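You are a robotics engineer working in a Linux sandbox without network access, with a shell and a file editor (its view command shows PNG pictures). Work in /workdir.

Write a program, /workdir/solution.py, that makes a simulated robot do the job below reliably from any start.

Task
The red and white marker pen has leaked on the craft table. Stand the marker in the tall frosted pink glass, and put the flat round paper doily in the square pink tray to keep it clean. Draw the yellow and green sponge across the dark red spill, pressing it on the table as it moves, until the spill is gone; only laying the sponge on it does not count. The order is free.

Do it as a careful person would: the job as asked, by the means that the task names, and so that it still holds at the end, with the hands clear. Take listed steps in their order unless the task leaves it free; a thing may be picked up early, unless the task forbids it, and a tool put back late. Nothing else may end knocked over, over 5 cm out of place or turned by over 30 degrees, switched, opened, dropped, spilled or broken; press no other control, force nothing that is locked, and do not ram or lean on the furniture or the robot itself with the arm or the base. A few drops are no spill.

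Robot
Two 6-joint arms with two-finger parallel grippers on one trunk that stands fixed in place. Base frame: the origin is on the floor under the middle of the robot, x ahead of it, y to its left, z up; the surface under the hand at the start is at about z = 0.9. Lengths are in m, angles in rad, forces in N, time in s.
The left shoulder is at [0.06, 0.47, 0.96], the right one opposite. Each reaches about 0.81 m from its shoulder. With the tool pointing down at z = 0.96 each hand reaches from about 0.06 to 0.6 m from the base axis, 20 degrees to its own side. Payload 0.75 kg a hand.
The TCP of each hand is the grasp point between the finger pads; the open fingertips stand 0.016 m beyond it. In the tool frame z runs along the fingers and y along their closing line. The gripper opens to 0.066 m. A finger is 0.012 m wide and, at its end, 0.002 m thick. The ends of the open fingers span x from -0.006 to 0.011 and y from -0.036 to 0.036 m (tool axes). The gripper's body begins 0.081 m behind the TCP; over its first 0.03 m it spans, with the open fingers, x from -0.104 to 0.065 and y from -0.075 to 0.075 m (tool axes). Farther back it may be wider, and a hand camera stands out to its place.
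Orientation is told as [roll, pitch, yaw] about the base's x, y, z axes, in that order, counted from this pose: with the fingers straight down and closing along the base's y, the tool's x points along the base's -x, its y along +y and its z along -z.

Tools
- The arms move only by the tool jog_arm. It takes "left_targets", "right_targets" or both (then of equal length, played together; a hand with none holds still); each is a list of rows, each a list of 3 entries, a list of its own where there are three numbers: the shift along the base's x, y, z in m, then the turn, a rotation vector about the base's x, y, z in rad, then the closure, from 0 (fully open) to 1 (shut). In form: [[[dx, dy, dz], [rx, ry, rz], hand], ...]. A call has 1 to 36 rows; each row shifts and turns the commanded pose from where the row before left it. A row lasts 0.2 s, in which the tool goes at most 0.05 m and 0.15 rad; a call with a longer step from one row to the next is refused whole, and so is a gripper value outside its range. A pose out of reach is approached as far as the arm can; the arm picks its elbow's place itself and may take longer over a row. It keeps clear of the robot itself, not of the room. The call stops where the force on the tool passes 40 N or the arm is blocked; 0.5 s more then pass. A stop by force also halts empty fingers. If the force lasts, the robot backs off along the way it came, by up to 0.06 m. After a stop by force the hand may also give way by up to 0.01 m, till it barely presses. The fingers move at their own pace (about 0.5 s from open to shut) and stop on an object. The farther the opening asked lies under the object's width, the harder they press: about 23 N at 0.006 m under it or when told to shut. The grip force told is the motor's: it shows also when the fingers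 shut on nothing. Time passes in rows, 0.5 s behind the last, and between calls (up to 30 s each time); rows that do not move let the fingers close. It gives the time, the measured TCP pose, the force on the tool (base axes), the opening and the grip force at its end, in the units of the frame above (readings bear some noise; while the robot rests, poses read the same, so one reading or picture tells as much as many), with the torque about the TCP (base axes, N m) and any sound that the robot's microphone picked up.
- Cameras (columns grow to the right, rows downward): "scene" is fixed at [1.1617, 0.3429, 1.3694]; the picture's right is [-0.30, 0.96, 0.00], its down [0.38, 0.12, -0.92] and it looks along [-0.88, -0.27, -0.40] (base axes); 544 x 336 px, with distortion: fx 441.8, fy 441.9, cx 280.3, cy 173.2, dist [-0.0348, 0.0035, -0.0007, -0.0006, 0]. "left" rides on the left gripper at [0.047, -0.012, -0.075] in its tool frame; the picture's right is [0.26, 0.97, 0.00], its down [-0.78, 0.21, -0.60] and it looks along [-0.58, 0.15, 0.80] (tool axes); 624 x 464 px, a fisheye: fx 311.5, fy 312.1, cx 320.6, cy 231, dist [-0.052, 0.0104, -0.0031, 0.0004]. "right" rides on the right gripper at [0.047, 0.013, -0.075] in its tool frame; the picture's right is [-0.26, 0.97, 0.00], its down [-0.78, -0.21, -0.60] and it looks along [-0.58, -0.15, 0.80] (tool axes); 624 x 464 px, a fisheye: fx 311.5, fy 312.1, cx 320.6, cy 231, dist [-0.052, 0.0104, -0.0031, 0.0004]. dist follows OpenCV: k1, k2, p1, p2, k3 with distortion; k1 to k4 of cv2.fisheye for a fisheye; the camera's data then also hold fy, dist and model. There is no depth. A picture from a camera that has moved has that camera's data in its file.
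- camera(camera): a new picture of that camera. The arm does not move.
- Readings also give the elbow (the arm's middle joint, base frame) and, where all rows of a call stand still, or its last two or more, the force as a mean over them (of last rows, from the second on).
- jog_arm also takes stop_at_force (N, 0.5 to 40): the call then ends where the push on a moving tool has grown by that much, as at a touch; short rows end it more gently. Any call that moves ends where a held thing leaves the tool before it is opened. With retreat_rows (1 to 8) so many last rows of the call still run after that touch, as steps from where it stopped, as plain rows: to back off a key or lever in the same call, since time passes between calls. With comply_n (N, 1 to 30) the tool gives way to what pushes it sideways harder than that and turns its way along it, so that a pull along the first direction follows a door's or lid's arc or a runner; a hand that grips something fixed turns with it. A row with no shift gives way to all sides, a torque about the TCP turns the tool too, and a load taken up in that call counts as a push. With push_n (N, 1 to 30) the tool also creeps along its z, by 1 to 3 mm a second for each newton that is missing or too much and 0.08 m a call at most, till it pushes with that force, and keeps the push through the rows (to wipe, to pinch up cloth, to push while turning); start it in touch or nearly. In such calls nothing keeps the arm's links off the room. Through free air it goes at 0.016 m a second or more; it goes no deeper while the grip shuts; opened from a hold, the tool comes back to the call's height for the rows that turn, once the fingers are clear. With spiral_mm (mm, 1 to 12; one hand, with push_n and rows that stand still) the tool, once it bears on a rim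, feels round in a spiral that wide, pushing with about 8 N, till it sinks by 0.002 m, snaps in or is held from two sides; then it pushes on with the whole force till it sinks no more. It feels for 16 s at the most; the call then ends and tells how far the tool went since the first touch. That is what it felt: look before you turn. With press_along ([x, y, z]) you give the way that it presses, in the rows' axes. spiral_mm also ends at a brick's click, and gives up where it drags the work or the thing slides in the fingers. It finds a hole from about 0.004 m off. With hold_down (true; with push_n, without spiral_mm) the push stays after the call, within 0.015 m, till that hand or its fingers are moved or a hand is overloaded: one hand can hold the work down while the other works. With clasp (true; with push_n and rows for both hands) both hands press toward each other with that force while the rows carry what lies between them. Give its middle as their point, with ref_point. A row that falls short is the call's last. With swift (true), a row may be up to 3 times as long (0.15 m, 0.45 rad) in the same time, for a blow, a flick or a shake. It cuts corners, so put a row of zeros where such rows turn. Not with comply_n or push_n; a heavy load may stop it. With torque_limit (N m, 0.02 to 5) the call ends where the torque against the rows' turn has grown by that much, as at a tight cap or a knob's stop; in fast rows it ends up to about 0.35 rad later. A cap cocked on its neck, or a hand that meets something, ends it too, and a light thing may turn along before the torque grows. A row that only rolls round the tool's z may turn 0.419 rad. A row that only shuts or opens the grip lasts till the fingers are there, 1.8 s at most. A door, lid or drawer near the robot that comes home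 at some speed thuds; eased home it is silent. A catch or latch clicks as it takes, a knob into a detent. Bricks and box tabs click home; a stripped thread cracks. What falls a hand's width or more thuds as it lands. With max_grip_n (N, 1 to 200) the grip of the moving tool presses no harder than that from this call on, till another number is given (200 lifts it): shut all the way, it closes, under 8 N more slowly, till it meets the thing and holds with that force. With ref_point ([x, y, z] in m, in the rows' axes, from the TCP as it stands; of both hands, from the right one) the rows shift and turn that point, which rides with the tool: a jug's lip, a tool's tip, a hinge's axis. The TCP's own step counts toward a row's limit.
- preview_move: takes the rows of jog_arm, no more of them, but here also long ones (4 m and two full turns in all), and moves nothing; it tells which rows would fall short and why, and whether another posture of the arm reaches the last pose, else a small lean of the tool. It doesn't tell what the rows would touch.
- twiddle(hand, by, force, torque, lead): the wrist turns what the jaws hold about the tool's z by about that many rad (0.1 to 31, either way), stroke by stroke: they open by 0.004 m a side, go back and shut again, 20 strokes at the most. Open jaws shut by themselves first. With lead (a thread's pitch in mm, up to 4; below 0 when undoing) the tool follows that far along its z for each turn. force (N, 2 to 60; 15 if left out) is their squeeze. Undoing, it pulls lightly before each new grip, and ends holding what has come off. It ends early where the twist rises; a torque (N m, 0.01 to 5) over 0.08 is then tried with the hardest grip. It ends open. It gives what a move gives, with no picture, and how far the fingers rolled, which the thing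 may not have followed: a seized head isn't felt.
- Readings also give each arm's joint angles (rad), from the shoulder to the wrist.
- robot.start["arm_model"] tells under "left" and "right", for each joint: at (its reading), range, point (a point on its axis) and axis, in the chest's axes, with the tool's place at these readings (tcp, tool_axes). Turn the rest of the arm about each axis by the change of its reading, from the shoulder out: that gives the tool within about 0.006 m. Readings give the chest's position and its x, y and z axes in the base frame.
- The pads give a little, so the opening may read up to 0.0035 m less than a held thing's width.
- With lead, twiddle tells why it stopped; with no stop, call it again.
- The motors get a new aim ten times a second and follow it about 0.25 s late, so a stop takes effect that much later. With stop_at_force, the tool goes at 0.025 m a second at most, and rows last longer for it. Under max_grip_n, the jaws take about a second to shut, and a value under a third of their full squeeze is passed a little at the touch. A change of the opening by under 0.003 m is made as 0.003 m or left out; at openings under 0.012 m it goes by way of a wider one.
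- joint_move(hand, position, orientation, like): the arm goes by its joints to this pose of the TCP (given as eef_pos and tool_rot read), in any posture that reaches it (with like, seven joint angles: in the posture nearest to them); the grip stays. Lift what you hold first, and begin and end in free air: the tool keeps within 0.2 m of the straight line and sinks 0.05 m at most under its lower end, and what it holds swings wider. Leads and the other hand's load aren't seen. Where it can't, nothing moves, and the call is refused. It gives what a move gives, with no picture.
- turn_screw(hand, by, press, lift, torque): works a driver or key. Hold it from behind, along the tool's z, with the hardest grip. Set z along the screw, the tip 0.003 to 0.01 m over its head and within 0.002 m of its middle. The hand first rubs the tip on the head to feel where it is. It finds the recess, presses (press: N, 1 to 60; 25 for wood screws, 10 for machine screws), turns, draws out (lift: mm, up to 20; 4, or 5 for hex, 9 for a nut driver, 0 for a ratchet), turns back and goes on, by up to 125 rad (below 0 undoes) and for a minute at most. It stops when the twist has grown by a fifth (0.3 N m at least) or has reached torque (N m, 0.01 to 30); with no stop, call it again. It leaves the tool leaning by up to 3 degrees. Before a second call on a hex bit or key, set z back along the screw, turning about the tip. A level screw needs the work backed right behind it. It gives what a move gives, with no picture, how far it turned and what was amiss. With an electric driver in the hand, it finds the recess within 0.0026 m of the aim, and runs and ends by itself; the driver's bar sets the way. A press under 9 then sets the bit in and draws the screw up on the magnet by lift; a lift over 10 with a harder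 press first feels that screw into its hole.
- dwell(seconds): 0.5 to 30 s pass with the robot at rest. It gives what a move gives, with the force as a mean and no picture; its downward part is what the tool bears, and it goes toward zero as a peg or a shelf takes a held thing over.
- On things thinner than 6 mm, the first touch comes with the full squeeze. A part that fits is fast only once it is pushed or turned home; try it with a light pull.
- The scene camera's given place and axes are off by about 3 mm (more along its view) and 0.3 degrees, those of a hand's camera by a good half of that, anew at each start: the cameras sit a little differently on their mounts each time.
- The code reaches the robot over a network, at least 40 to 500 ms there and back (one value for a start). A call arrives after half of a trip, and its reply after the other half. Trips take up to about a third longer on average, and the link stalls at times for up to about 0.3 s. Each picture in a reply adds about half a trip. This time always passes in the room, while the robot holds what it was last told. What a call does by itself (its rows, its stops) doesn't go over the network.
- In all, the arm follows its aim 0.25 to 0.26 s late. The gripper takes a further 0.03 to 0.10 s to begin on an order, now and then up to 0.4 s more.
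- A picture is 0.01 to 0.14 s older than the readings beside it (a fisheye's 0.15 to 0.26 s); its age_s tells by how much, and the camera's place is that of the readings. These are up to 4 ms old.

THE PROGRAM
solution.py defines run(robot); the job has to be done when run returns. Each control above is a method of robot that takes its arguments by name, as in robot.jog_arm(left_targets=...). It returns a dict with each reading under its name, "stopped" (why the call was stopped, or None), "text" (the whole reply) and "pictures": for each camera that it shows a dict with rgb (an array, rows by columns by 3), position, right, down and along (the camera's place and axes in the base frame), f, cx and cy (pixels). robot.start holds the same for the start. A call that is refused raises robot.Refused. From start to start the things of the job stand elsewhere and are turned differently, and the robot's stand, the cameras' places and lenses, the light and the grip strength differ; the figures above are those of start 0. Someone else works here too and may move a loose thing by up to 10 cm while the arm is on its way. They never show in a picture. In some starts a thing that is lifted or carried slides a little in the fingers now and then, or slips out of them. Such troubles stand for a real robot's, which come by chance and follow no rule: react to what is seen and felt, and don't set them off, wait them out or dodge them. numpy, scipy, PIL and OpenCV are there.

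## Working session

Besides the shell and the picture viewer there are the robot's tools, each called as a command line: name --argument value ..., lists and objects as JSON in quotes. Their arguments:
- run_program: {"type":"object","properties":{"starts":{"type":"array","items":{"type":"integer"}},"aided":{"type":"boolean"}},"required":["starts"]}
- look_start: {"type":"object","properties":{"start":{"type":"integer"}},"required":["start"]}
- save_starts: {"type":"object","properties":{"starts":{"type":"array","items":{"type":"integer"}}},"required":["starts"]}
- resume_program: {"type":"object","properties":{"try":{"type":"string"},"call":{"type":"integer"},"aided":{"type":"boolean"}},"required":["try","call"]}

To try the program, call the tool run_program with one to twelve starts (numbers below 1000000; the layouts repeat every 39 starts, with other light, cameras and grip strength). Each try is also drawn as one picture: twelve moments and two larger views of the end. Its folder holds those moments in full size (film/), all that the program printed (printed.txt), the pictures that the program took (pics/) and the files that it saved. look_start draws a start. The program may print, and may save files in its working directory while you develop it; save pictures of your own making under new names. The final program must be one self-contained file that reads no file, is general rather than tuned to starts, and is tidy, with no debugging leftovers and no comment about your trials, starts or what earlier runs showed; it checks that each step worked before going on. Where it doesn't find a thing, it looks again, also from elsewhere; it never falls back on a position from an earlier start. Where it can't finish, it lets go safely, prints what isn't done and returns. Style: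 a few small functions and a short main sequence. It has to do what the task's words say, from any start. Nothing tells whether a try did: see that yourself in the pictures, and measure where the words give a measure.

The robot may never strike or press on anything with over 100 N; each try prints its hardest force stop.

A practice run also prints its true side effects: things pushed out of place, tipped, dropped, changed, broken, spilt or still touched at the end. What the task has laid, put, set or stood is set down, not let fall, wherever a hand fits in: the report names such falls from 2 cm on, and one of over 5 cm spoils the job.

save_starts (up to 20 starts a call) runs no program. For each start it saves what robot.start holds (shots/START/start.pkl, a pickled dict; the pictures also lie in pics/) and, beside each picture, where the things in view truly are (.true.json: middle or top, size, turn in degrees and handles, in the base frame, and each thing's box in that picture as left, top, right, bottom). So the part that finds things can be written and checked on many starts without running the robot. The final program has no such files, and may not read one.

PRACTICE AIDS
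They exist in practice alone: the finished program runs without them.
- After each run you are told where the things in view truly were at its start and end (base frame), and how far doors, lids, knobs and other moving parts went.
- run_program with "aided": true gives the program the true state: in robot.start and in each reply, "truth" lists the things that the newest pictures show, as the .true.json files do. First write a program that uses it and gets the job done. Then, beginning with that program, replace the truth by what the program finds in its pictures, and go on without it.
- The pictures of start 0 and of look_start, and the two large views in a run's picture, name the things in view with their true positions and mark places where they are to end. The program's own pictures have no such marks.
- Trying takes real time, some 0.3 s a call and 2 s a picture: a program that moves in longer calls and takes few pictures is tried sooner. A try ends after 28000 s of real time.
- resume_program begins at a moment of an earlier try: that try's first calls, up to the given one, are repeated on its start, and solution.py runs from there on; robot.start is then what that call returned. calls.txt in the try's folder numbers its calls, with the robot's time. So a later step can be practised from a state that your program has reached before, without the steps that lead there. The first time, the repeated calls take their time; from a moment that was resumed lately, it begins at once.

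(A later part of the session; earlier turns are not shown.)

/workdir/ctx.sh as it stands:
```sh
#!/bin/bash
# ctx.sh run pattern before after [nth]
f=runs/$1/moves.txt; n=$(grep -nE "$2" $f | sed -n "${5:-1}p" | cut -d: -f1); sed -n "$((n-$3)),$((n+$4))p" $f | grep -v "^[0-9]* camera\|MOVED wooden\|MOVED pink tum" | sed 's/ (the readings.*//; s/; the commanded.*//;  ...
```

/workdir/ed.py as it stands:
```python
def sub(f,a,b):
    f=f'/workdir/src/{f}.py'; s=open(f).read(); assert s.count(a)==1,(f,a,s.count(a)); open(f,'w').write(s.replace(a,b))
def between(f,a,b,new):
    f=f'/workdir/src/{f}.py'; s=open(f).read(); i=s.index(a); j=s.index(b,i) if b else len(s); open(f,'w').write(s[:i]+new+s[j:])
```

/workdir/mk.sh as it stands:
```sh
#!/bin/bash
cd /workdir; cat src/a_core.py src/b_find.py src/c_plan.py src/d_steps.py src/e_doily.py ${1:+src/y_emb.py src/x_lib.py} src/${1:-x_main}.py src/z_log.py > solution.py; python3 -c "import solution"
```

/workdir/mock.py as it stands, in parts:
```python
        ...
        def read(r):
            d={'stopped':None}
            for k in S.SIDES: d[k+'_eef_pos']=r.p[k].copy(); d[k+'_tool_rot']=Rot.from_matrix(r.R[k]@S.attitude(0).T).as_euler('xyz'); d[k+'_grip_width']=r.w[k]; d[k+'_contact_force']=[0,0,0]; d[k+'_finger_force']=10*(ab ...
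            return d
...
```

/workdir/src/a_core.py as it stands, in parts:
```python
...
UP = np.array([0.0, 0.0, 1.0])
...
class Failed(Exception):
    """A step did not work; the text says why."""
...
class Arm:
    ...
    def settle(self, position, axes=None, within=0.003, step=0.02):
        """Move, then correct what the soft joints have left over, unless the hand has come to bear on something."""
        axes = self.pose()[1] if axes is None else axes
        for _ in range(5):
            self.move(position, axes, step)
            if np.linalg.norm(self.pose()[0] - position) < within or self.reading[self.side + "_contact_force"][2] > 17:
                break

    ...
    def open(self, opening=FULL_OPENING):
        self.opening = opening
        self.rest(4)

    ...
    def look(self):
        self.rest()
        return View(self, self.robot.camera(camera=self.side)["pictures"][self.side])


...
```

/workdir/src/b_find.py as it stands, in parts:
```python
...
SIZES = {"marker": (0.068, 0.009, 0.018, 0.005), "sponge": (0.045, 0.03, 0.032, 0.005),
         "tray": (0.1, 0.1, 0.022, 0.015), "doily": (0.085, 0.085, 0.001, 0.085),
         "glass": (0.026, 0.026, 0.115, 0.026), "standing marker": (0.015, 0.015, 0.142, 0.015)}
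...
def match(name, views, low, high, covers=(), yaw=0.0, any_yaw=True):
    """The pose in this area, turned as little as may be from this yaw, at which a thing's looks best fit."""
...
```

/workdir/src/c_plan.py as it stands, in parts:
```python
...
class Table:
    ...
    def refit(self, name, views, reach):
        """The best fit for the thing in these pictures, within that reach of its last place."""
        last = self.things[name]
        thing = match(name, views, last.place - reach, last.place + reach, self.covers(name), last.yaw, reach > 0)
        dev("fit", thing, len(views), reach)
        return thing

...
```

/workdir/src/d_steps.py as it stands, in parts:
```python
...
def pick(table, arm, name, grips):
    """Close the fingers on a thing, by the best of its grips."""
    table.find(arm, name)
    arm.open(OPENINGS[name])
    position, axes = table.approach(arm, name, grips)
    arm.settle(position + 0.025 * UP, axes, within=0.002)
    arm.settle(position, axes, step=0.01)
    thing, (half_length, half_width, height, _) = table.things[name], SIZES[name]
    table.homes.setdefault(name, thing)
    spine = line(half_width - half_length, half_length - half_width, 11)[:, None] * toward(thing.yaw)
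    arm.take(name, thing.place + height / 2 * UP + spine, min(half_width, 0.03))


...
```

```bash
cd /workdir; python3 - <<'E'
import glob,re,numpy as np
for f in sorted(glob.glob('runs/*/moves.txt')):
    L=open(f).read().split('\n'); last=None
    for i,l in enumerate(L):
        m=re.search(r'MOVED (.*?) \[(.*?)\] \[(.*?)\]',l)
        if not m or m[1] not in('marker pen','sponge','doily tray','flat paper doily','frosted glass'): continue
        a,b=(np.array(eval(m[k])) for k in (2,3))
        nxt=next((x for x in L[i:] if re.match(r'\d+ [lr] ',x)),None); prv=next((x for x in L[:i][::-1] if re.match(r'\d+ [lr] ',x)),None)
        if not nxt or not prv: continue
        z=[float(re.search(r'\[\s*\S+\s+\S+\s+(\S+?)\s*\]',x)[1]) for x in (prv,nxt)]
        if abs(a[2]-b[2])<0.003 and a[2]<0.92 and np.linalg.norm(a-b)>0.015 and min(z)>(0.93 if 'doily' in m[1] and 'flat' in m[1] else 0.945 if m[1]!='sponge' else 0.955) and z[0]>z[1]-0.005: print(f[5:-10],m[1],(b-a)[:2].round(3),z,nxt.split()[0])
E
```

```text
016_start5 marker pen [ 0.008 -0.077] [0.9628, 0.9613] 69
021_start22 flat paper doily [0.008 0.023] [0.9425, 0.9428] 31
021_start22 flat paper doily [0.007 0.021] [0.9428, 0.9425] 32
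022_start42 marker pen [-0.007 -0.1  ] [0.982, 0.9801] 69
022_start42 flat paper doily [-0.003 -0.023] [0.9435, 0.9433] 176
022_start42 flat paper doily [-0.001 -0.017] [0.9433, 0.9434] 177
022_start42 flat paper doily [ 0.    -0.019] [0.9434, 0.9435] 178
022_start42 flat paper doily [-0.006 -0.028] [0.9385, 0.9401] 206
022_start42 flat paper doily [-0.001 -0.022] [0.9401, 0.9418] 207
022_start42 flat paper doily [-0.003 -0.029] [0.9391, 0.9409] 233
022_start42 flat paper doily [-0.001 -0.022] [0.9409, 0.9415] 234
022_start42 flat paper doily [-0.014 -0.027] [0.938, 0.941] 266
022_start42 flat paper doily [-0.009 -0.022] [0.941, 0.943] 267
022_start42 flat paper doily [-0.003 -0.029] [0.9391, 0.9412] 295
022_start42 flat paper doily [ 0.001 -0.023] [0.9412, 0.9419] 296
022_start42 flat paper doily [-0.001 -0.024] [0.9397, 0.9413] 322
022_start42 flat paper doily [-0.001 -0.025] [0.9413, 0.9416] 323
022_start67 marker pen [0.039 0.001] [1.0774, 0.9625] 100
022_start67 marker pen [0.049 0.   ] [0.9625, 0.9623] 101
024_start34 flat paper doily [-0.003 -0.034] [0.9386, 0.9399] 141
024_start34 flat paper doily [-0.002 -0.022] [0.9399, 0.9412] 142
024_start34 flat paper doily [-0.004 -0.019] [0.9412, 0.9425] 143
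024_start34 flat paper doily [-0.011 -0.026] [0.9391, 0.9402] 235
024_start34 flat paper doily [-0.004 -0.022] [0.9402, 0.9413] 236
032_start34 flat paper doily [-0.027 -0.019] [0.9356, 0.9311] 40
036_start34 flat paper doily [-0.001 -0.022] [0.9376, 0.9393] 31
036_start34 flat paper doily [ 0.003 -0.02 ] [0.9393, 0.9409] 32
036_start34 flat paper doily [0.006 0.015] [0.9443, 0.9429] 62
036_start34 flat paper doily [-0.002 -0.02 ] [0.9441, 0.9436] 68
036_start34 flat paper doily [0.021 0.011] [0.9414, 0.9417] 93
036_start34 flat paper doily [0.019 0.011] [0.9417, 0.9434] 94
036_start34 flat paper doily [0.02  0.011] [0.9434, 0.943] 95
036_start34 flat paper doily [-0.018 -0.018] [0.9381, 0.9396] 121
036_start34 flat paper doily [-0.014 -0.015] [0.9396, 0.9412] 122
036_start34 flat paper doily [-0.013 -0.015] [0.9412, 0.9427] 123
036_start34 flat paper doily [-0.013 -0.014] [0.9427, 0.9434] 124
036_start34 flat paper doily [0.023 0.004] [0.9401, 0.9418] 145
036_start34 flat paper doily [0.022 0.004] [0.9418, 0.9436] 146
036_start34 flat paper doily [0.02  0.005] [0.9436, 0.9427] 147
036_start34 flat paper doily [-0.028  0.004] [0.9385, 0.9401] 174
036_start34 flat paper doily [-0.02   0.003] [0.9401, 0.9416] 175
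036_start34 flat paper doily [-0.022  0.003] [0.9416, 0.9429] 176
036_start34 flat paper doily [-0.021  0.001] [0.9429, 0.9431] 177
036_start34 flat paper doily [-0.001  0.018] [0.9383, 0.9398] 205
036_start34 flat paper doily [0.005 0.015] [0.9398, 0.9417] 206
036_start34 flat paper doily [-0.001 -0.016] [0.943, 0.9454] 209
036_start34 flat paper doily [-0.009 -0.029] [0.9392, 0.9389] 248
036_start34 flat paper doily [-0.016 -0.023] [0.9389, 0.9405] 249
036_start38 flat paper doily [0.029 0.006] [0.9404, 0.9418] 31
036_start38 flat paper doily [0.024 0.   ] [0.9418, 0.9425] 32
036_start38 flat paper doily [0.024 0.   ] [0.9425, 0.9428] 33
036_start38 flat paper doily [0.024 0.   ] [0.9428, 0.943] 34
036_start38 flat paper doily [0.024 0.   ] [0.943, 0.9432] 35
036_start38 flat paper doily [0.024 0.   ] [0.9432, 0.9429] 36
036_start38 flat paper doily [ 0.024 -0.002] [0.9429, 0.9435] 37
036_start38 flat paper doily [0.023 0.001] [0.9435, 0.9429] 38
036_start38 flat paper doily [ 0.024 -0.002] [0.9429, 0.9434] 39
036_start38 flat paper doily [0.024 0.   ] [0.9434, 0.9431] 40
037_start34 flat paper doily [-0.011 -0.023] [0.9367, 0.939] 32
037_start34 flat paper doily [0.001 0.016] [0.9434, 0.9427] 63
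037_start34 flat paper doily [ 0.002 -0.018] [0.9453, 0.9435] 70
037_start34 flat paper doily [0.022 0.008] [0.9402, 0.9418] 94
037_start34 flat paper doily [0.019 0.006] [0.9418, 0.9428] 95
037_start34 flat paper doily [0.019 0.005] [0.9428, 0.9434] 96
037_start34 flat paper doily [0.019 0.004] [0.9434, 0.9433] 97
037_start34 flat paper doily [0.019 0.005] [0.9433, 0.9435] 98
037_start34 flat paper doily [-0.022 -0.019] [0.9383, 0.9397] 125
037_start34 flat paper doily [-0.02  -0.016] [0.9397, 0.9413] 126
037_start34 flat paper doily [-0.02  -0.016] [0.9413, 0.9431] 127
037_start34 flat paper doily [-0.019 -0.015] [0.9431, 0.9437] 128
037_start34 flat paper doily [-0.019 -0.015] [0.9437, 0.9443] 129
037_start34 flat paper doily [-0.019 -0.015] [0.9443, 0.9455] 130
037_start34 flat paper doily [-0.003  0.028] [0.9402, 0.9383] 160
037_start34 flat paper doily [0.004 0.026] [0.9383, 0.94] 161
037_start34 flat paper doily [0.01  0.018] [0.94, 0.9416] 162
037_start34 flat paper doily [-0.019 -0.027] [0.9358, 0.9391] 204
037_start34 flat paper doily [-0.017 -0.021] [0.9391, 0.9413] 205
037_start34 flat paper doily [-0.034  0.038] [0.9521, 0.9513] 249
037_start34 doily tray [-0.034  0.038] [0.9521, 0.9513] 249
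037_start38 flat paper doily [-0.001 -0.023] [0.9418, 0.9429] 30
037_start38 flat paper doily [-0.001 -0.016] [0.9429, 0.9429] 31
037_start38 flat paper doily [0.009 0.012] [0.9424, 0.9392] 62
037_start38 flat paper doily [ 0.    -0.017] [0.9455, 0.9441] 69
037_start38 flat paper doily [0.027 0.01 ] [0.9423, 0.9424] 93
037_start38 flat paper doily [0.022 0.008] [0.9424, 0.9435] 94
037_start38 flat paper doily [-0.014 -0.011] [0.9429, 0.9386] 120
037_start38 flat paper doily [-0.019 -0.013] [0.9386, 0.9403] 121
037_start38 flat paper doily [-0.021 -0.011] [0.9403, 0.9421] 122
037_start38 flat paper doily [-0.02 -0.01] [0.9421, 0.9426] 123
037_start38 flat paper doily [-0.018 -0.011] [0.9426, 0.9434] 124
037_start38 flat paper doily [-0.018 -0.012] [0.9434, 0.9441] 125
037_start38 flat paper doily [0.007 0.036] [0.9352, 0.9378] 153
037_start38 flat paper doily [0.013 0.021] [0.9378, 0.9407] 154
037_start38 flat paper doily [0.016 0.01 ] [0.9407, 0.9424] 155
037_start38 flat paper doily [-0.024 -0.03 ] [0.9376, 0.94] 203
038_start3 flat paper doily [-0.03   0.001] [0.9367, 0.9394] 59
038_start3 flat paper doily [ 0.013 -0.022] [0.9414, 0.9374] 92
038_start3 flat paper doily [-0.004 -0.068] [0.9374, 0.9399] 93
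038_start34 flat paper doily [-0.01  -0.019] [0.9372, 0.9391] 31
038_start35 flat paper doily [ 0.001 -0.03 ] [0.9377, 0.9397] 70
038_start35 flat paper doily [ 0.007 -0.015] [0.9434, 0.9375] 100
038_start35 flat paper doily [-0.011 -0.039] [0.9375, 0.9401] 101
038_start38 flat paper doily [ 0.    -0.024] [0.9418, 0.9431] 30
038_start38 flat paper doily [-0.001 -0.016] [0.9431, 0.943] 31
038_start38 flat paper doily [-0.006 -0.043] [0.9381, 0.94] 65
039_start47 flat paper doily [-0.019 -0.016] [0.9398, 0.9414] 124
039_start47 flat paper doily [0.015 0.004] [0.9382, 0.9387] 162
039_start47 flat paper doily [0.023 0.002] [0.942, 0.9425] 190
039_start47 flat paper doily [0.019 0.003] [0.9425, 0.9436] 191
039_start47 flat paper doily [-0.02  -0.013] [0.938, 0.9397] 216
039_start47 flat paper doily [-0.019 -0.011] [0.9397, 0.9411] 217
039_start47 flat paper doily [-0.024 -0.014] [0.9411, 0.9427] 218
039_start47 flat paper doily [-0.019 -0.013] [0.9427, 0.9434] 219
039_start47 flat paper doily [-0.02  -0.014] [0.9434, 0.944] 220
039_start47 flat paper doily [0.004 0.024] [0.9419, 0.9381] 245
039_start47 flat paper doily [0.002 0.027] [0.9381, 0.9405] 246
039_start47 flat paper doily [0.003 0.016] [0.9405, 0.9415] 247
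039_start47 flat paper doily [ 0.019 -0.033] [0.9435, 0.9442] 288
039_start47 flat paper doily [-0.012 -0.049] [0.9442, 0.9433] 289
039_start73 flat paper doily [-0.012 -0.018] [0.9365, 0.9393] 124
039_start73 flat paper doily [ 0.004 -0.015] [0.9432, 0.9426] 162
039_start73 flat paper doily [-0.014 -0.01 ] [0.9451, 0.9394] 187
039_start73 flat paper doily [-0.022 -0.02 ] [0.9394, 0.9408] 188
039_start73 flat paper doily [-0.02  -0.017] [0.9408, 0.9425] 189
039_start73 flat paper doily [-0.018 -0.015] [0.9425, 0.9432] 190
039_start73 flat paper doily [-0.018 -0.017] [0.9432, 0.9438] 191
039_start73 flat paper doily [0.024 0.013] [0.9405, 0.9424] 213
039_start73 flat paper doily [0.02  0.012] [0.9424, 0.9426] 214
039_start73 flat paper doily [0.021 0.012] [0.9426, 0.9429] 215
039_start73 flat paper doily [0.019 0.012] [0.9429, 0.9433] 216
039_start73 flat paper doily [0.02  0.011] [0.9433, 0.9435] 217
039_start73 flat paper doily [0.02 0.01] [0.9435, 0.9426] 218
039_start73 flat paper doily [-0.017  0.014] [0.9391, 0.9401] 247
039_start73 flat paper doily [-0.01   0.012] [0.9401, 0.9413] 248
039_start74 flat paper doily [ 0.    -0.027] [0.9364, 0.9389] 153
039_start74 flat paper doily [0.011 0.012] [0.9435, 0.9414] 188
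039_start74 flat paper doily [ 0.005 -0.015] [0.9433, 0.9426] 195
039_start74 flat paper doily [-0.012 -0.01 ] [0.9456, 0.939] 224
039_start74 flat paper doily [-0.024 -0.019] [0.939, 0.9409] 225
039_start74 flat paper doily [-0.019 -0.015] [0.9409, 0.9426] 226
039_start74 flat paper doily [-0.021 -0.017] [0.9426, 0.9438] 227
039_start74 flat paper doily [0.026 0.02 ] [0.9412, 0.9421] 252
039_start74 flat paper doily [0.017 0.016] [0.9421, 0.9422] 253
039_start74 flat paper doily [0.02  0.016] [0.9422, 0.9428] 254
039_start74 flat paper doily [0.022 0.019] [0.9428, 0.9443] 255
039_start74 flat paper doily [ 0.003 -0.015] [0.9495, 0.9463] 290
039_start74 flat paper doily [-0.012 -0.016] [0.9463, 0.9462] 291
039_start74 flat paper doily [-0.016 -0.078] [0.937, 0.9399] 359
039_start76 flat paper doily [-0.027 -0.01 ] [0.9382, 0.9399] 123
039_start76 flat paper doily [-0.024 -0.014] [0.9378, 0.9405] 186
039_start76 flat paper doily [-0.02  -0.011] [0.9405, 0.9428] 187
039_start76 flat paper doily [-0.02  -0.013] [0.9428, 0.9436] 188
039_start76 flat paper doily [0.027 0.011] [0.9402, 0.9421] 209
039_start76 flat paper doily [0.019 0.007] [0.9421, 0.9432] 210
039_start76 flat paper doily [0.021 0.009] [0.9432, 0.944] 211
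039_start76 flat paper doily [0.019 0.009] [0.944, 0.9437] 212
039_start76 flat paper doily [0.019 0.008] [0.9437, 0.9435] 213
039_start76 flat paper doily [0.02  0.009] [0.9435, 0.9439] 214
039_start76 flat paper doily [-0.016  0.012] [0.9382, 0.9394] 242
039_start76 flat paper doily [-0.015  0.009] [0.9394, 0.9407] 243
039_start76 flat paper doily [ 0.013 -0.01 ] [0.9419, 0.9365] 291
039_start76 flat paper doily [ 0.014 -0.091] [0.9365, 0.9399] 292
041_start3 flat paper doily [-0.012 -0.016] [0.939, 0.9403] 33
041_start3 flat paper doily [-0.009 -0.021] [0.9403, 0.9415] 34
041_start3 flat paper doily [-0.013 -0.029] [0.9415, 0.9424] 35
041_start47 flat paper doily [-0.005 -0.032] [0.9383, 0.9397] 36
041_start47 flat paper doily [-0.016 -0.02 ] [0.9397, 0.9408] 37
041_start73 flat paper doily [-0.016 -0.004] [0.9419, 0.9427] 32
041_start73 flat paper doily [-0.014 -0.007] [0.9427, 0.9431] 33
041_start74 flat paper doily [-0.013 -0.009] [0.9456, 0.9435] 38
041_start76 flat paper doily [ 0.008 -0.049] [0.9391, 0.9405] 36
041_start76 flat paper doily [-0.016 -0.034] [0.9405, 0.9421] 37
042_start3 flat paper doily [-0.032  0.001] [0.9364, 0.94] 59
042_start3 flat paper doily [-0.033 -0.019] [0.9393, 0.9412] 122
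042_start34 flat paper doily [-0.011 -0.02 ] [0.9372, 0.9395] 31
042_start34 flat paper doily [-0.031 -0.005] [0.937, 0.9397] 92
042_start35 flat paper doily [ 0.    -0.032] [0.9388, 0.9403] 67
042_start35 flat paper doily [ 0.027 -0.043] [0.9436, 0.9401] 97
042_start35 flat paper doily [-0.035 -0.002] [0.9365, 0.9393] 162
042_start74 flat paper doily [ 0.    -0.031] [0.937, 0.9393] 60
042_start74 flat paper doily [ 0.027 -0.041] [0.9433, 0.9404] 90
042_start74 flat paper doily [-0.031 -0.008] [0.9371, 0.9392] 121
042_start74 doily tray [ 0.047 -0.047] [0.9985, 0.9577] 150
042_start76 flat paper doily [-0.026 -0.01 ] [0.9383, 0.9396] 36
042_start76 flat paper doily [-0.03   0.006] [0.9418, 0.9402] 97
042_start8 flat paper doily [-0.013 -0.021] [0.9387, 0.9417] 32
042_start8 flat paper doily [-0.018  0.   ] [0.944, 0.938] 96
043_start3 flat paper doily [-0.028  0.001] [0.9366, 0.939] 61
043_start3 flat paper doily [-0.037 -0.019] [0.9387, 0.9406] 122
043_start38 flat paper doily [-0.001 -0.021] [0.9425, 0.9431] 30
043_start38 flat paper doily [-0.001 -0.019] [0.9431, 0.9429] 31
043_start38 flat paper doily [ 0.02  -0.031] [0.9431, 0.9399] 58
043_start38 flat paper doily [-0.026 -0.017] [0.9379, 0.9398] 89
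043_start73 flat paper doily [-0.009 -0.015] [0.9428, 0.9367] 33
043_start73 flat paper doily [-0.008 -0.017] [0.9367, 0.9393] 34
043_start73 flat paper doily [-0.027 -0.006] [0.9368, 0.9388] 96
043_start76 flat paper doily [-0.025 -0.009] [0.9388, 0.9404] 35
043_start76 flat paper doily [-0.028  0.006] [0.9424, 0.9417] 95
044_start3 flat paper doily [-0.032  0.002] [0.9361, 0.9401] 60
044_start3 flat paper doily [ 0.051 -0.082] [0.9441, 0.9408] 93
044_start3 flat paper doily [-0.031 -0.019] [0.9392, 0.9406] 125
044_start35 flat paper doily [ 0.001 -0.03 ] [0.9373, 0.9393] 58
044_start35 flat paper doily [ 0.025 -0.039] [0.9434, 0.9404] 88
044_start35 flat paper doily [-0.035 -0.004] [0.9367, 0.9389] 183
044_start38 flat paper doily [-0.002 -0.021] [0.9419, 0.9424] 31
044_start38 flat paper doily [-0.001 -0.018] [0.9424, 0.9431] 32
044_start38 flat paper doily [ 0.023 -0.036] [0.9442, 0.9394] 60
044_start38 flat paper doily [-0.029 -0.013] [0.938, 0.9398] 90
044_start47 flat paper doily [-0.01  -0.025] [0.9362, 0.94] 34
044_start47 flat paper doily [-0.029 -0.006] [0.9363, 0.9391] 129
044_start73 flat paper doily [-0.011 -0.017] [0.9374, 0.9391] 31
044_start73 flat paper doily [-0.029 -0.005] [0.9378, 0.9398] 96
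044_start76 flat paper doily [-0.025 -0.01 ] [0.9381, 0.9404] 35
044_start76 flat paper doily [-0.024  0.011] [0.9434, 0.9423] 99
045_start100 marker pen [ 0.028 -0.009] [1.0835, 0.976] 93
045_start100 marker pen [ 0.066 -0.013] [0.976, 0.9741] 94
045_start107 marker pen [ 0.031 -0.041] [0.9857, 0.9566] 79
045_start117 marker pen [-0.035 -0.043] [0.9855, 0.948] 96
046_start119 marker pen [0.069 0.03 ] [0.9824, 0.9802] 69
046_start130 marker pen [ 0.072 -0.004] [0.9828, 0.9485] 123
048_start0 doily tray [0.027 0.047] [0.9957, 0.9535] 75
```

```bash
cd /workdir; python3 - <<'E'
from ed import *
sub('d_steps','''    arm.settle(position + 0.025 * UP, axes, within=0.002)
    arm.settle(position, axes, step=0.01)
    thing, (half_length, half_width, height, _) = table.things[name], SIZES[name]
''','''    arm.settle(position + 0.025 * UP, axes, within=0.002)
    if table.refit(name, [arm.look()], 0).fit < 0.05:
        raise Failed(f"the {name} is no longer under the fingers")
    arm.settle(position, axes, step=0.01)
    thing, (half_length, half_width, height, _) = table.things[name], SIZES[name]
''')
E
./mk.sh; python3 -c "
print([(s,s%39) for s in (136,137,139,140,141,142,143,144,145,146,149,150)])"
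```

```text
[(136, 19), (137, 20), (139, 22), (140, 23), (141, 24), (142, 25), (143, 26), (144, 27), (145, 28), (146, 29), (149, 32), (150, 33)]
```

run_program --starts '[136,137,139,140,141,142,143,144,145,146,149,150]' --aided true

```text
start 136: the program ran to its end; ended at 488 s after 333 calls; force stops 0; side effects: none; picture: runs/049_start136/film.png
truly, at the start (base frame, m): marker pen middle [0.461, -0.363, 0.909], turned 31.0 degrees; pink tumbler top [0.348, -0.347, 0.909], turned -115.0 degrees; flat paper doily middle [0.43, 0.05, 0.9], its own corners [[0.479, 0.119, 0.9], [0.36, 0.099, 0.9], [0.381, -0.02, 0.9], [0.5, 0.001, 0.9]], 100% lying open; doily tray middle [0.533, 0.328, 0.911], turned -163.0 degrees; sponge middle [0.382, -0.181, 0.916]; frosted glass middle [0.348, -0.347, 0.958], turned -115.0 degrees
truly, at the end (base frame, m): marker pen middle [0.347, -0.349, 0.976], turned -41.0 degrees; pink tumbler top [0.348, -0.347, 0.909], turned -115.0 degrees; flat paper doily middle [0.52, 0.315, 0.904], its own corners [[0.508, 0.399, 0.904], [0.436, 0.303, 0.904], [0.532, 0.231, 0.904], [0.604, 0.327, 0.904]], 100% lying open; doily tray middle [0.522, 0.321, 0.911], turned -163.0 degrees; sponge middle [0.377, -0.182, 0.916]; frosted glass middle [0.348, -0.347, 0.958], turned -115.0 degrees

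start 137: the program ran to its end; ended at 505 s after 367 calls; force stops 0; side effects: none; picture: runs/049_start137/film.png
truly, at the start (base frame, m): marker pen middle [0.347, -0.327, 0.909], turned -160.0 degrees; pink tumbler top [0.349, -0.431, 0.909], turned -85.0 degrees; flat paper doily middle [0.38, -0.001, 0.9], its own corners [[0.429, 0.069, 0.9], [0.31, 0.048, 0.9], [0.331, -0.07, 0.9], [0.449, -0.05, 0.9]], 100% lying open; doily tray middle [0.372, 0.114, 0.911], turned 53.0 degrees; sponge middle [0.275, -0.206, 0.916]; frosted glass middle [0.349, -0.431, 0.958], turned -85.0 degrees; hanging ribbon middle [0.582, -0.507, 0.921], its own corners [[0.48, -0.442, 0.9], [0.504, -0.412, 0.9], [0.532, -0.547, 0.9], [0.495, -0.538, 0.9]], 54% lying open
truly, at the end (base frame, m): marker pen middle [0.342, -0.434, 0.976], turned -49.0 degrees; pink tumbler top [0.349, -0.431, 0.909], turned -85.0 degrees; flat paper doily middle [0.37, 0.107, 0.904], its own corners [[0.398, 0.187, 0.904], [0.29, 0.136, 0.905], [0.341, 0.027, 0.904], [0.449, 0.079, 0.904]], 100% lying open; doily tray middle [0.374, 0.111, 0.911], turned 52.0 degrees; sponge middle [0.275, -0.2, 0.916]; frosted glass middle [0.349, -0.431, 0.958], turned -85.0 degrees; hanging ribbon middle [0.582, -0.507, 0.921], its own corners [[0.48, -0.442, 0.9], [0.504, -0.412, 0.9], [0.532, -0.547, 0.9], [0.495, -0.538, 0.9]], 54% lying open

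start 139: the program ran to its end; ended at 450 s after 339 calls; force stops 0; side effects: none; picture: runs/049_start139/film.png
truly, at the start (base frame, m): marker pen middle [0.5, -0.227, 0.909], turned 42.0 degrees; pink tumbler top [0.39, -0.337, 0.909], turned -123.0 degrees; flat paper doily middle [0.43, 0.05, 0.9], its own corners [[0.479, 0.119, 0.9], [0.36, 0.099, 0.9], [0.381, -0.02, 0.9], [0.5, 0.001, 0.9]], 100% lying open; doily tray middle [0.395, 0.335, 0.911], turned -8.0 degrees; sponge middle [0.303, -0.229, 0.916]; frosted glass middle [0.39, -0.337, 0.958], turned -123.0 degrees; hanging ribbon middle [0.632, -0.457, 0.921], its own corners [[0.53, -0.392, 0.9], [0.554, -0.362, 0.9], [0.582, -0.497, 0.9], [0.545, -0.488, 0.9]], 54% lying open
truly, at the end (base frame, m): marker pen middle [0.389, -0.338, 0.976], turned 55.0 degrees; pink tumbler top [0.39, -0.337, 0.909], turned -123.0 degrees; flat paper doily middle [0.398, 0.332, 0.904], its own corners [[0.394, 0.416, 0.904], [0.313, 0.328, 0.904], [0.402, 0.247, 0.904], [0.482, 0.336, 0.904]], 100% lying open; doily tray middle [0.395, 0.335, 0.911], turned -8.0 degrees; sponge middle [0.315, -0.232, 0.916]; frosted glass middle [0.39, -0.337, 0.958], turned -123.0 degrees; hanging ribbon middle [0.632, -0.457, 0.921], its own corners [[0.53, -0.392, 0.9], [0.554, -0.362, 0.9], [0.582, -0.497, 0.9], [0.545, -0.488, 0.9]], 54% lying open

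start 140: the program ran to its end; ended at 397 s after 285 calls; force stops 0; side effects: none; picture: runs/049_start140/film.png
truly, at the start (base frame, m): marker pen middle [0.395, -0.332, 0.909], turned -131.0 degrees; pink tumbler top [0.254, -0.414, 0.909], turned -89.0 degrees; flat paper doily middle [0.38, 0.0, 0.9], its own corners [[0.429, 0.069, 0.9], [0.31, 0.049, 0.9], [0.331, -0.07, 0.9], [0.45, -0.049, 0.9]], 100% lying open; doily tray middle [0.356, 0.194, 0.911], turned 7.0 degrees; sponge middle [0.307, -0.139, 0.916]; frosted glass middle [0.254, -0.414, 0.958], turned -89.0 degrees; hanging ribbon middle [0.582, -0.507, 0.921], its own corners [[0.48, -0.442, 0.9], [0.504, -0.412, 0.9], [0.532, -0.547, 0.9], [0.495, -0.538, 0.9]], 54% lying open
truly, at the end (base frame, m): marker pen middle [0.257, -0.413, 0.976], turned 57.0 degrees; pink tumbler top [0.254, -0.414, 0.909], turned -89.0 degrees; flat paper doily middle [0.355, 0.197, 0.904], its own corners [[0.379, 0.279, 0.904], [0.274, 0.222, 0.904], [0.33, 0.116, 0.904], [0.436, 0.173, 0.904]], 100% lying open; doily tray middle [0.356, 0.194, 0.911], turned 7.0 degrees; sponge middle [0.302, -0.141, 0.916]; frosted glass middle [0.254, -0.414, 0.958], turned -89.0 degrees; hanging ribbon middle [0.582, -0.507, 0.921], its own corners [[0.48, -0.442, 0.9], [0.504, -0.412, 0.9], [0.532, -0.547, 0.9], [0.495, -0.538, 0.9]], 54% lying open

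start 141: the program ran to its end; ended at 458 s after 343 calls; force stops 0; side effects: none; picture: runs/049_start141/film.png
truly, at the start (base frame, m): marker pen middle [0.4, -0.256, 0.909], turned -4.0 degrees; pink tumbler top [0.361, -0.371, 0.909], turned 31.0 degrees; flat paper doily middle [0.38, -0.001, 0.9], its own corners [[0.428, 0.069, 0.9], [0.31, 0.046, 0.9], [0.333, -0.072, 0.9], [0.451, -0.049, 0.9]], 100% lying open; doily tray middle [0.478, 0.135, 0.911], turned -8.0 degrees; sponge middle [0.337, -0.145, 0.916]; frosted glass middle [0.361, -0.371, 0.958], turned 31.0 degrees; hanging ribbon middle [0.582, -0.507, 0.921], its own corners [[0.48, -0.442, 0.9], [0.504, -0.412, 0.9], [0.532, -0.547, 0.9], [0.495, -0.538, 0.9]], 54% lying open
truly, at the end (base frame, m): marker pen middle [0.359, -0.37, 0.976], turned -38.0 degrees; pink tumbler top [0.361, -0.371, 0.909], turned 31.0 degrees; flat paper doily middle [0.46, 0.131, 0.904], its own corners [[0.476, 0.214, 0.904], [0.376, 0.148, 0.904], [0.443, 0.048, 0.904], [0.543, 0.114, 0.904]], 100% lying open; doily tray middle [0.457, 0.131, 0.911], turned -7.0 degrees; sponge middle [0.332, -0.151, 0.916]; frosted glass middle [0.361, -0.371, 0.958], turned 31.0 degrees; hanging ribbon middle [0.582, -0.507, 0.921], its own corners [[0.48, -0.442, 0.9], [0.504, -0.412, 0.9], [0.532, -0.547, 0.9], [0.495, -0.538, 0.9]], 54% lying open

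start 142: the program ran to its end; ended at 447 s after 284 calls; force stops 0; side effects: none; picture: runs/049_start142/film.png
truly, at the start (base frame, m): marker pen middle [0.47, -0.225, 0.909], turned 17.0 degrees; pink tumbler top [0.273, -0.321, 0.909], turned -174.0 degrees; flat paper doily middle [0.38, 0.1, 0.9], its own corners [[0.429, 0.17, 0.9], [0.31, 0.149, 0.9], [0.331, 0.03, 0.9], [0.45, 0.051, 0.9]], 100% lying open; doily tray middle [0.499, 0.343, 0.911], turned -117.0 degrees; sponge middle [0.288, -0.044, 0.916]; frosted glass middle [0.273, -0.321, 0.958], turned -174.0 degrees
truly, at the end (base frame, m): marker pen middle [0.268, -0.327, 0.976], turned -55.0 degrees; pink tumbler top [0.273, -0.321, 0.909], turned -174.0 degrees; flat paper doily middle [0.501, 0.341, 0.904], its own corners [[0.488, 0.425, 0.904], [0.417, 0.327, 0.904], [0.514, 0.257, 0.904], [0.585, 0.354, 0.904]], 100% lying open; doily tray middle [0.499, 0.343, 0.911], turned -117.0 degrees; sponge middle [0.281, -0.04, 0.916]; frosted glass middle [0.273, -0.321, 0.958], turned -174.0 degrees; hanging ribbon middle [0.582, -0.407, 0.921], its own corners [[0.481, -0.342, 0.9], [0.504, -0.312, 0.9], [0.532, -0.447, 0.9], [0.496, -0.438, 0.9]], 54% lying open

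start 143: the program ran to its end; ended at 403 s after 279 calls; force stops 0; side effects: none; picture: runs/049_start143/film.png
truly, at the start (base frame, m): marker pen middle [0.44, -0.294, 0.909], turned -148.0 degrees; pink tumbler top [0.276, -0.32, 0.909], turned -42.0 degrees; flat paper doily middle [0.38, 0.05, 0.9], its own corners [[0.429, 0.12, 0.9], [0.31, 0.099, 0.9], [0.331, -0.02, 0.9], [0.45, 0.001, 0.9]], 100% lying open; doily tray middle [0.5, 0.237, 0.911], turned -36.0 degrees; sponge middle [0.288, -0.128, 0.916]; frosted glass middle [0.276, -0.32, 0.958], turned -42.0 degrees; hanging ribbon middle [0.582, -0.457, 0.921], its own corners [[0.481, -0.392, 0.9], [0.504, -0.362, 0.9], [0.532, -0.497, 0.9], [0.496, -0.488, 0.9]], 54% lying open
truly, at the end (base frame, m): marker pen middle [0.275, -0.32, 0.976], turned -21.0 degrees; pink tumbler top [0.276, -0.32, 0.909], turned -42.0 degrees; flat paper doily middle [0.486, 0.226, 0.904], its own corners [[0.487, 0.311, 0.904], [0.401, 0.227, 0.904], [0.485, 0.141, 0.904], [0.571, 0.225, 0.904]], 100% lying open; doily tray middle [0.474, 0.225, 0.911], turned -36.0 degrees; sponge middle [0.282, -0.13, 0.916]; frosted glass middle [0.276, -0.32, 0.958], turned -42.0 degrees; hanging ribbon middle [0.582, -0.457, 0.921], its own corners [[0.481, -0.392, 0.9], [0.504, -0.362, 0.9], [0.532, -0.497, 0.9], [0.496, -0.488, 0.9]], 54% lying open

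start 144: the program ran to its end; ended at 377 s after 242 calls; force stops 0; side effects: none; picture: runs/049_start144/film.png
truly, at the start (base frame, m): marker pen middle [0.507, -0.227, 0.909], turned -170.0 degrees; pink tumbler top [0.414, -0.471, 0.909], turned 150.0 degrees; flat paper doily middle [0.38, 0.05, 0.9], its own corners [[0.429, 0.119, 0.9], [0.31, 0.099, 0.9], [0.331, -0.02, 0.9], [0.45, 0.001, 0.9]], 100% lying open; doily tray middle [0.439, 0.259, 0.911], turned 76.0 degrees; sponge middle [0.288, -0.173, 0.916]; frosted glass middle [0.414, -0.471, 0.958], turned 150.0 degrees; hanging ribbon middle [0.582, -0.457, 0.921], its own corners [[0.48, -0.392, 0.9], [0.504, -0.362, 0.9], [0.532, -0.497, 0.9], [0.495, -0.488, 0.9]], 54% lying open
truly, at the end (base frame, m): marker pen middle [0.407, -0.473, 0.976], turned -61.0 degrees; pink tumbler top [0.414, -0.471, 0.909], turned 150.0 degrees; flat paper doily middle [0.438, 0.257, 0.904], its own corners [[0.443, 0.341, 0.904], [0.353, 0.262, 0.904], [0.432, 0.172, 0.904], [0.522, 0.251, 0.904]], 100% lying open; doily tray middle [0.439, 0.259, 0.911], turned 76.0 degrees; sponge middle [0.278, -0.175, 0.916]; frosted glass middle [0.414, -0.471, 0.958], turned 150.0 degrees; hanging ribbon middle [0.582, -0.457, 0.921], its own corners [[0.48, -0.392, 0.9], [0.504, -0.362, 0.9], [0.532, -0.497, 0.9], [0.495, -0.488, 0.9]], 54% lying open

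start 145: the program ran to its end; ended at 491 s after 369 calls; force stops 0; side effects: none; picture: runs/049_start145/film.png
truly, at the start (base frame, m): marker pen middle [0.352, 0.013, 0.909], turned 127.0 degrees; pink tumbler top [0.364, -0.227, 0.909], turned -168.0 degrees; flat paper doily middle [0.38, 0.3, 0.9], its own corners [[0.428, 0.37, 0.9], [0.31, 0.348, 0.9], [0.332, 0.23, 0.9], [0.45, 0.251, 0.9]], 100% lying open; doily tray middle [0.412, 0.425, 0.911], turned 162.0 degrees; sponge middle [0.304, 0.162, 0.916]; frosted glass middle [0.364, -0.227, 0.958], turned -168.0 degrees; hanging ribbon middle [0.582, -0.207, 0.921], its own corners [[0.48, -0.142, 0.9], [0.504, -0.112, 0.9], [0.532, -0.247, 0.9], [0.496, -0.238, 0.9]], 54% lying open
truly, at the end (base frame, m): marker pen middle [0.363, -0.229, 0.976], turned -179.0 degrees; pink tumbler top [0.364, -0.227, 0.909], turned -168.0 degrees; flat paper doily middle [0.41, 0.418, 0.904], its own corners [[0.392, 0.501, 0.904], [0.327, 0.4, 0.905], [0.428, 0.335, 0.904], [0.493, 0.436, 0.904]], 100% lying open; doily tray middle [0.412, 0.421, 0.911], turned 162.0 degrees; sponge middle [0.299, 0.167, 0.916]; frosted glass middle [0.364, -0.227, 0.958], turned -168.0 degrees

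start 146: the program ran to its end; ended at 403 s after 273 calls; force stops 1, the hardest at 50 N; side effects: none; picture: runs/049_start146/film.png
truly, at the start (base frame, m): marker pen middle [0.436, -0.182, 0.909], turned 92.0 degrees; pink tumbler top [0.361, -0.31, 0.909], turned 33.0 degrees; flat paper doily middle [0.43, 0.05, 0.9], its own corners [[0.479, 0.12, 0.9], [0.36, 0.099, 0.9], [0.381, -0.02, 0.9], [0.5, 0.001, 0.9]], 100% lying open; doily tray middle [0.455, 0.311, 0.911], turned 24.0 degrees; sponge middle [0.323, -0.159, 0.916]; frosted glass middle [0.361, -0.31, 0.958], turned 33.0 degrees; hanging ribbon middle [0.632, -0.457, 0.921], its own corners [[0.531, -0.392, 0.9], [0.554, -0.362, 0.9], [0.582, -0.497, 0.9], [0.546, -0.488, 0.9]], 54% lying open
truly, at the end (base frame, m): marker pen middle [0.36, -0.306, 0.976], turned -49.0 degrees; pink tumbler top [0.361, -0.31, 0.909], turned 33.0 degrees; flat paper doily middle [0.435, 0.297, 0.904], its own corners [[0.43, 0.382, 0.904], [0.351, 0.292, 0.904], [0.441, 0.213, 0.904], [0.52, 0.303, 0.904]], 100% lying open; doily tray middle [0.44, 0.304, 0.911], turned 24.0 degrees; sponge middle [0.318, -0.162, 0.916]; frosted glass middle [0.361, -0.31, 0.958], turned 33.0 degrees
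Could not put the doily in the tray: the left arm stopped in row 4 (left hand): the force on the tool passed its limit at 50 N (the readings are from after the stop); the commanded pose is now the measured one

start 149: the program ran to its end; ended at 808 s after 554 calls; force stops 0; side effects: marker is still touched; picture: runs/049_start149/film.png
truly, at the start (base frame, m): marker pen middle [0.291, -0.246, 0.909], turned 13.0 degrees; pink tumbler top [0.359, -0.354, 0.909], turned 177.0 degrees; flat paper doily middle [0.38, 0.1, 0.9], its own corners [[0.429, 0.17, 0.9], [0.31, 0.148, 0.9], [0.332, 0.029, 0.9], [0.451, 0.051, 0.9]], 100% lying open; doily tray middle [0.367, 0.275, 0.911], turned -102.0 degrees; sponge middle [0.351, -0.04, 0.916]; frosted glass middle [0.359, -0.354, 0.958], turned 177.0 degrees; hanging ribbon middle [0.582, -0.407, 0.921], its own corners [[0.481, -0.342, 0.9], [0.504, -0.312, 0.9], [0.532, -0.447, 0.9], [0.496, -0.438, 0.9]], 54% lying open
truly, at the end (base frame, m): marker pen middle [0.064, -0.236, 0.841], turned 172.0 degrees; pink tumbler top [0.359, -0.354, 0.909], turned 177.0 degrees; flat paper doily middle [0.367, 0.272, 0.904], its own corners [[0.378, 0.356, 0.904], [0.283, 0.283, 0.904], [0.355, 0.188, 0.904], [0.451, 0.261, 0.904]], 100% lying open; doily tray middle [0.369, 0.274, 0.911], turned -103.0 degrees; sponge middle [0.346, -0.036, 0.916]; frosted glass middle [0.359, -0.354, 0.958], turned 177.0 degrees; hanging ribbon middle [0.582, -0.407, 0.921], its own corners [[0.481, -0.342, 0.9], [0.504, -0.312, 0.9], [0.532, -0.447, 0.9], [0.496, -0.438, 0.9]], 54% lying open
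Could not stand the marker in the glass: the right arm stopped in row 5 (right hand): the held thing left the tool; the commanded pose is now the measured one
Could not stand the marker in the glass: the marker was not found
Could not stand the marker in the glass: the marker was not found
Could not stand the marker in the glass: the marker was not found
NOT DONE: stand the marker in the glass

start 150: the program ran to its end; ended at 355 s after 244 calls; force stops 0; side effects: none; picture: runs/049_start150/film.png
truly, at the start (base frame, m): marker pen middle [0.423, -0.239, 0.909], turned 126.0 degrees; pink tumbler top [0.273, -0.447, 0.909], turned 126.0 degrees; flat paper doily middle [0.38, 0.05, 0.9], its own corners [[0.429, 0.12, 0.9], [0.31, 0.099, 0.9], [0.331, -0.02, 0.9], [0.45, 0.001, 0.9]], 100% lying open; doily tray middle [0.399, 0.296, 0.911], turned 179.0 degrees; sponge middle [0.275, -0.211, 0.916]; frosted glass middle [0.273, -0.447, 0.958], turned 126.0 degrees; hanging ribbon middle [0.582, -0.457, 0.921], its own corners [[0.481, -0.392, 0.9], [0.504, -0.362, 0.9], [0.532, -0.497, 0.9], [0.496, -0.488, 0.9]], 54% lying open; bead dish middle [0.79, 0.39, 0.917], turned -180.0 degrees
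truly, at the end (base frame, m): marker pen middle [0.274, -0.449, 0.976], turned 56.0 degrees; pink tumbler top [0.273, -0.447, 0.909], turned 126.0 degrees; flat paper doily middle [0.399, 0.291, 0.904], its own corners [[0.395, 0.376, 0.904], [0.315, 0.287, 0.904], [0.404, 0.207, 0.904], [0.484, 0.296, 0.904]], 100% lying open; doily tray middle [0.399, 0.296, 0.911], turned 179.0 degrees; sponge middle [0.273, -0.213, 0.916]; frosted glass middle [0.273, -0.447, 0.958], turned 126.0 degrees; hanging ribbon middle [0.582, -0.457, 0.921], its own corners [[0.481, -0.392, 0.9], [0.504, -0.362, 0.9], [0.532, -0.497, 0.9], [0.496, -0.488, 0.9]], 54% lying open
```

```bash
cd /workdir; ./ctx.sh 049_start149 "left the tool" 16 12; echo; ./ctx.sh 049_start146 "passed its limit" 10 10
```

```text
68 r 3 [0.2065 -0.2627 0.9823] [0.44 0.11 -0.89] F [0.2 0.1 6.1] w 0.0449 0.0 
69 r 2 [0.2062 -0.2629 0.9809] [0.44 0.11 -0.89] F [0.1 -1.6 7.1] w 0.0449 0.1 
 # fit marker 1 0 fit 0.59 [0.294 -0.242] 13 true [0.291 -0.246 0.909] 13.0 0
 # fit marker 1 0.05 fit 0.59 [0.294 -0.242] 13 true [0.291 -0.246 0.909] 13.0 0
71 r 3 [0.2337 -0.2555 0.9485] [0.42 0.09 -0.9 ] F [-1.2 1.7 7.2] w 0.0449 0.1 
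72 r 2 [0.234 -0.2553 0.9477] [0.42 0.09 -0.9 ] F [-3.1 0.9 6.8] w 0.0449 0.0 
 # fit marker 1 0 fit 0.55 [0.293 -0.242] 14 true [0.291 -0.246 0.909] 13.0 0
74 r 3 [0.2338 -0.2551 0.9233] [0.43 0.08 -0.9 ] F [-1.2 1.3 7.5] w 0.0449 0.1 
75 r 4 [0.2335 -0.2557 0.9223] [0.43 0.08 -0.9 ] F [-1.5 1.5 7.0] w 0.0156 32.2 
76 r 4 [0.2322 -0.257 0.971 ] [0.42 0.06 -0.91] F [-0.1 1.5 -10.5] w 0.0156 33.0 
77 r 2 [0.2322 -0.2572 0.9719] [0.42 0.06 -0.91] F [0.0 2.3 -9.2] w 0.0156 32.6 
 # pen 0.86 [-0.01] [0.001] mid [0.2869 -0.2463 0.9585] [0.98 0.2 -0. ] true [0.29 -0.248 0.958] 12.0 1
 # best 1.15 [0.3456 -0.3441 1.0383] [0.67 -0.61 -0.42]
79 r 6 [0.2339 -0.2552 1.1289] [0.44 0.06 -0.9 ] F [-0.2 1.2 0.8] w 0.0 25.5 row 5 (right hand): the held thing left the tool
80 r 4 [0.2335 -0.2551 1.129 ] [0.44 0.06 -0.89] F [1.2 -1.1 -0.4] w 0.0252 0.0 
81 r 4 [0.2336 -0.255 1.1291] [0.44 0.06 -0.89] F [-0.1 -1.7 -0.9] w 0.066 0.0 
82 r 1 [0.2337 -0.255 1.1291] [0.44 0.06 -0.89] F [0.2 -2.0 -1.6] w 0.066 0.1 
83 r 6 [0.278 -0.4496 1.2 ] [0. 0. -1.] F [-8.6 -1.1 -12.7] w 0.066 0.0 
84 r 4 [0.3664 -0.3519 1.1505] [-0.11 -0.03 -0.99] F [-13.5 -4.9 -11.0] w 0.066 0.0 
85 r 2 [0.3676 -0.3506 1.1505] [-0.11 -0.03 -0.99] F [-13.2 -6.1 -11.4] w 0.066 0.2 
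87 r 7 [0.3495 -0.3829 1.1769] [0.02 0.1 -1. ] F [13.5 3.1 12.0] w 0.066 0.1 
88 r 2 [0.3492 -0.3832 1.1765] [0.02 0.1 -1. ] F [13.8 4.7 11.2] w 0.066 0.0 
 # fit glass 2 0.13 fit 0.31 [0.356 -0.353] 0 true [0.359 -0.354 0.958] 177.0 0
90 r 5 [0.3056 -0.2256 1.1064] [-0.12 -0.14 -0.98] F [-10.7 -10.7 -10.2] w 0.066 0.1 

154 l 7 [0.4281 0.2953 1.1129] [0.06 0.06 -1. ] F [16.1 -8.6 9.7] w 0.066 0.1 
155 l 2 [0.4279 0.2953 1.1129] [0.07 0.06 -1. ] F [15.7 -7.0 9.0] w 0.066 0.0 
 # fit tray 1 0.05 fit 0.58 [0.441 0.304] 24 true [0.44 0.304 0.911] 24.0 0
 # laid laid doily [-0.005 -0.007 0.004] top 0.905 open 1.0 z [0.904 0.904 0.904 0.904] fit 0.29 [0.311 0.425] 0 
 # best 0.75 [0.2924 0.4518 0.916 ] [0. -0. -1.]
157 l 7 [0.2934 0.4534 1.0905] [0.01 -0.02 -1. ] F [9.5 -1.1 5.4] w 0.066 0.0 
158 l 3 [0.2877 0.4527 0.984 ] [0.01 -0.01 -1. ] F [0.6 1.6 5.5] w 0.066 0.0 
159 l 4 [0.2869 0.4526 0.9809] [0.01 -0.01 -1. ] F [-3.1 0.6 1.9] w 0.0 19.6 
160 l 3 [0.2923 0.4529 0.9239] [0. -0. -1.] F [-0.3 1.1 6.5] w 0.0 19.6 
161 l 4 [0.2929 0.4546 0.916 ] [0.01 0.01 -1. ] F [-1.0 0.9 1.8] w 0.0 0.0 row 4 (left hand): the force on the tool passed its limit at 50 N
162 l 4 [0.2927 0.4538 0.9161] [0.01 0. -1. ] F [-1.9 0.8 3.0] w 0.025 0.0 
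163 l 3 [0.2921 0.4536 0.97 ] [-0.01 0.01 -1. ] F [1.3 0.6 -7.8] w 0.025 0.1 
164 l 4 [0.2922 0.4527 0.972 ] [-0.01 0. -1. ] F [-0.5 0.4 -7.7] w 0.0659 0.1 
165 l 4 [0.2932 0.452 1.1198] [0.01 0. -1. ] F [-7.2 1.1 -7.9] w 0.0659 0.1 
166 l 3 [0.2813 0.4502 1.2037] [0.01 0. -1. ] F [-6.3 2.0 -11.7] w 0.0659 0.0 
167 l 10 [0.4521 0.2996 1.0933] [-0.1 0.04 -0.99] F [-15.8 7.0 -10.2] w 0.0659 0.0 
168 l 2 [0.4528 0.2991 1.0936] [-0.1 0.04 -0.99] F [-16.3 8.2 -9.8] w 0.0659 0.0 
 # fit tray 1 0.05 fit 0.63 [0.442 0.305] 25 true [0.44 0.304 0.911] 24.0 0
 # laid laid doily [-0.005 -0.007 0.004] top 0.905 open 1.0 z [0.904 0.904 0.904 0.904] fit 0.54 [0.437 0.301] 0 
```

```bash
cd /workdir; for f in $(grep -l "r t=.*w 0.0 .*left the tool" runs/0[2-9]*/moves.txt); do echo "== $f"; grep -B1 -A14 "r t=.*w 0.0 .*left the tool" $f | grep -E "left the tool|fit marker 1 0.13|MOVED marker" | sed 's/ t=[0-9.]*//; s/  */ /g; s/F \[.*row/row/; s/(right.*//' | cut -c1-110; done; grep -H "l t=.*w 0.0 .*left the tool" runs/0[2-9]*/moves.txt | cut -c1-100
```

```text
== runs/022_start42/moves.txt
94 r 6 [ 0.2914 -0.448 1.0772] [ 0.25 0.23 -0.94] row 4 
== runs/022_start45/moves.txt
86 r 3 [ 0.3141 -0.1757 0.9664] [ 0.51 0.03 -0.86] row 3 
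== runs/022_start60/moves.txt
209 r 4 [ 0.2516 -0.2332 0.9703] [ 0.38 -0.21 -0.9 ] row 4 
== runs/045_start100/moves.txt
116 r 6 [ 0.5612 -0.2908 1.1179] [ 0.32 0.24 -0.92] row 5 
== runs/045_start103/moves.txt
81 r 6 [ 0.4184 -0.2457 1.1469] [ 0.33 0.09 -0.94] row 5 
116 r 4 [ 0.4525 -0.2413 0.9691] [-0.36 -0.1 -0.93] row 4 
== runs/045_start117/moves.txt
76 r 4 [ 0.4745 -0.2307 0.9598] [ 0.41 -0.04 -0.91] row 4 
== runs/049_start149/moves.txt
79 r 6 [ 0.2339 -0.2552 1.1289] [ 0.44 0.06 -0.9 ] row 5 
runs/039_start44/moves.txt:234 l t=346.7 8 [0.374  0.0814 0.9526] [ 0.04 -0.02 -1.  ] F [-5.6, 4.5, 
runs/045_start110/moves.txt:211 l t=289.5 3 [0.336  0.1802 0.9507] [ 0.03 -0.03 -1.  ] F [1.1, -2.9,
```

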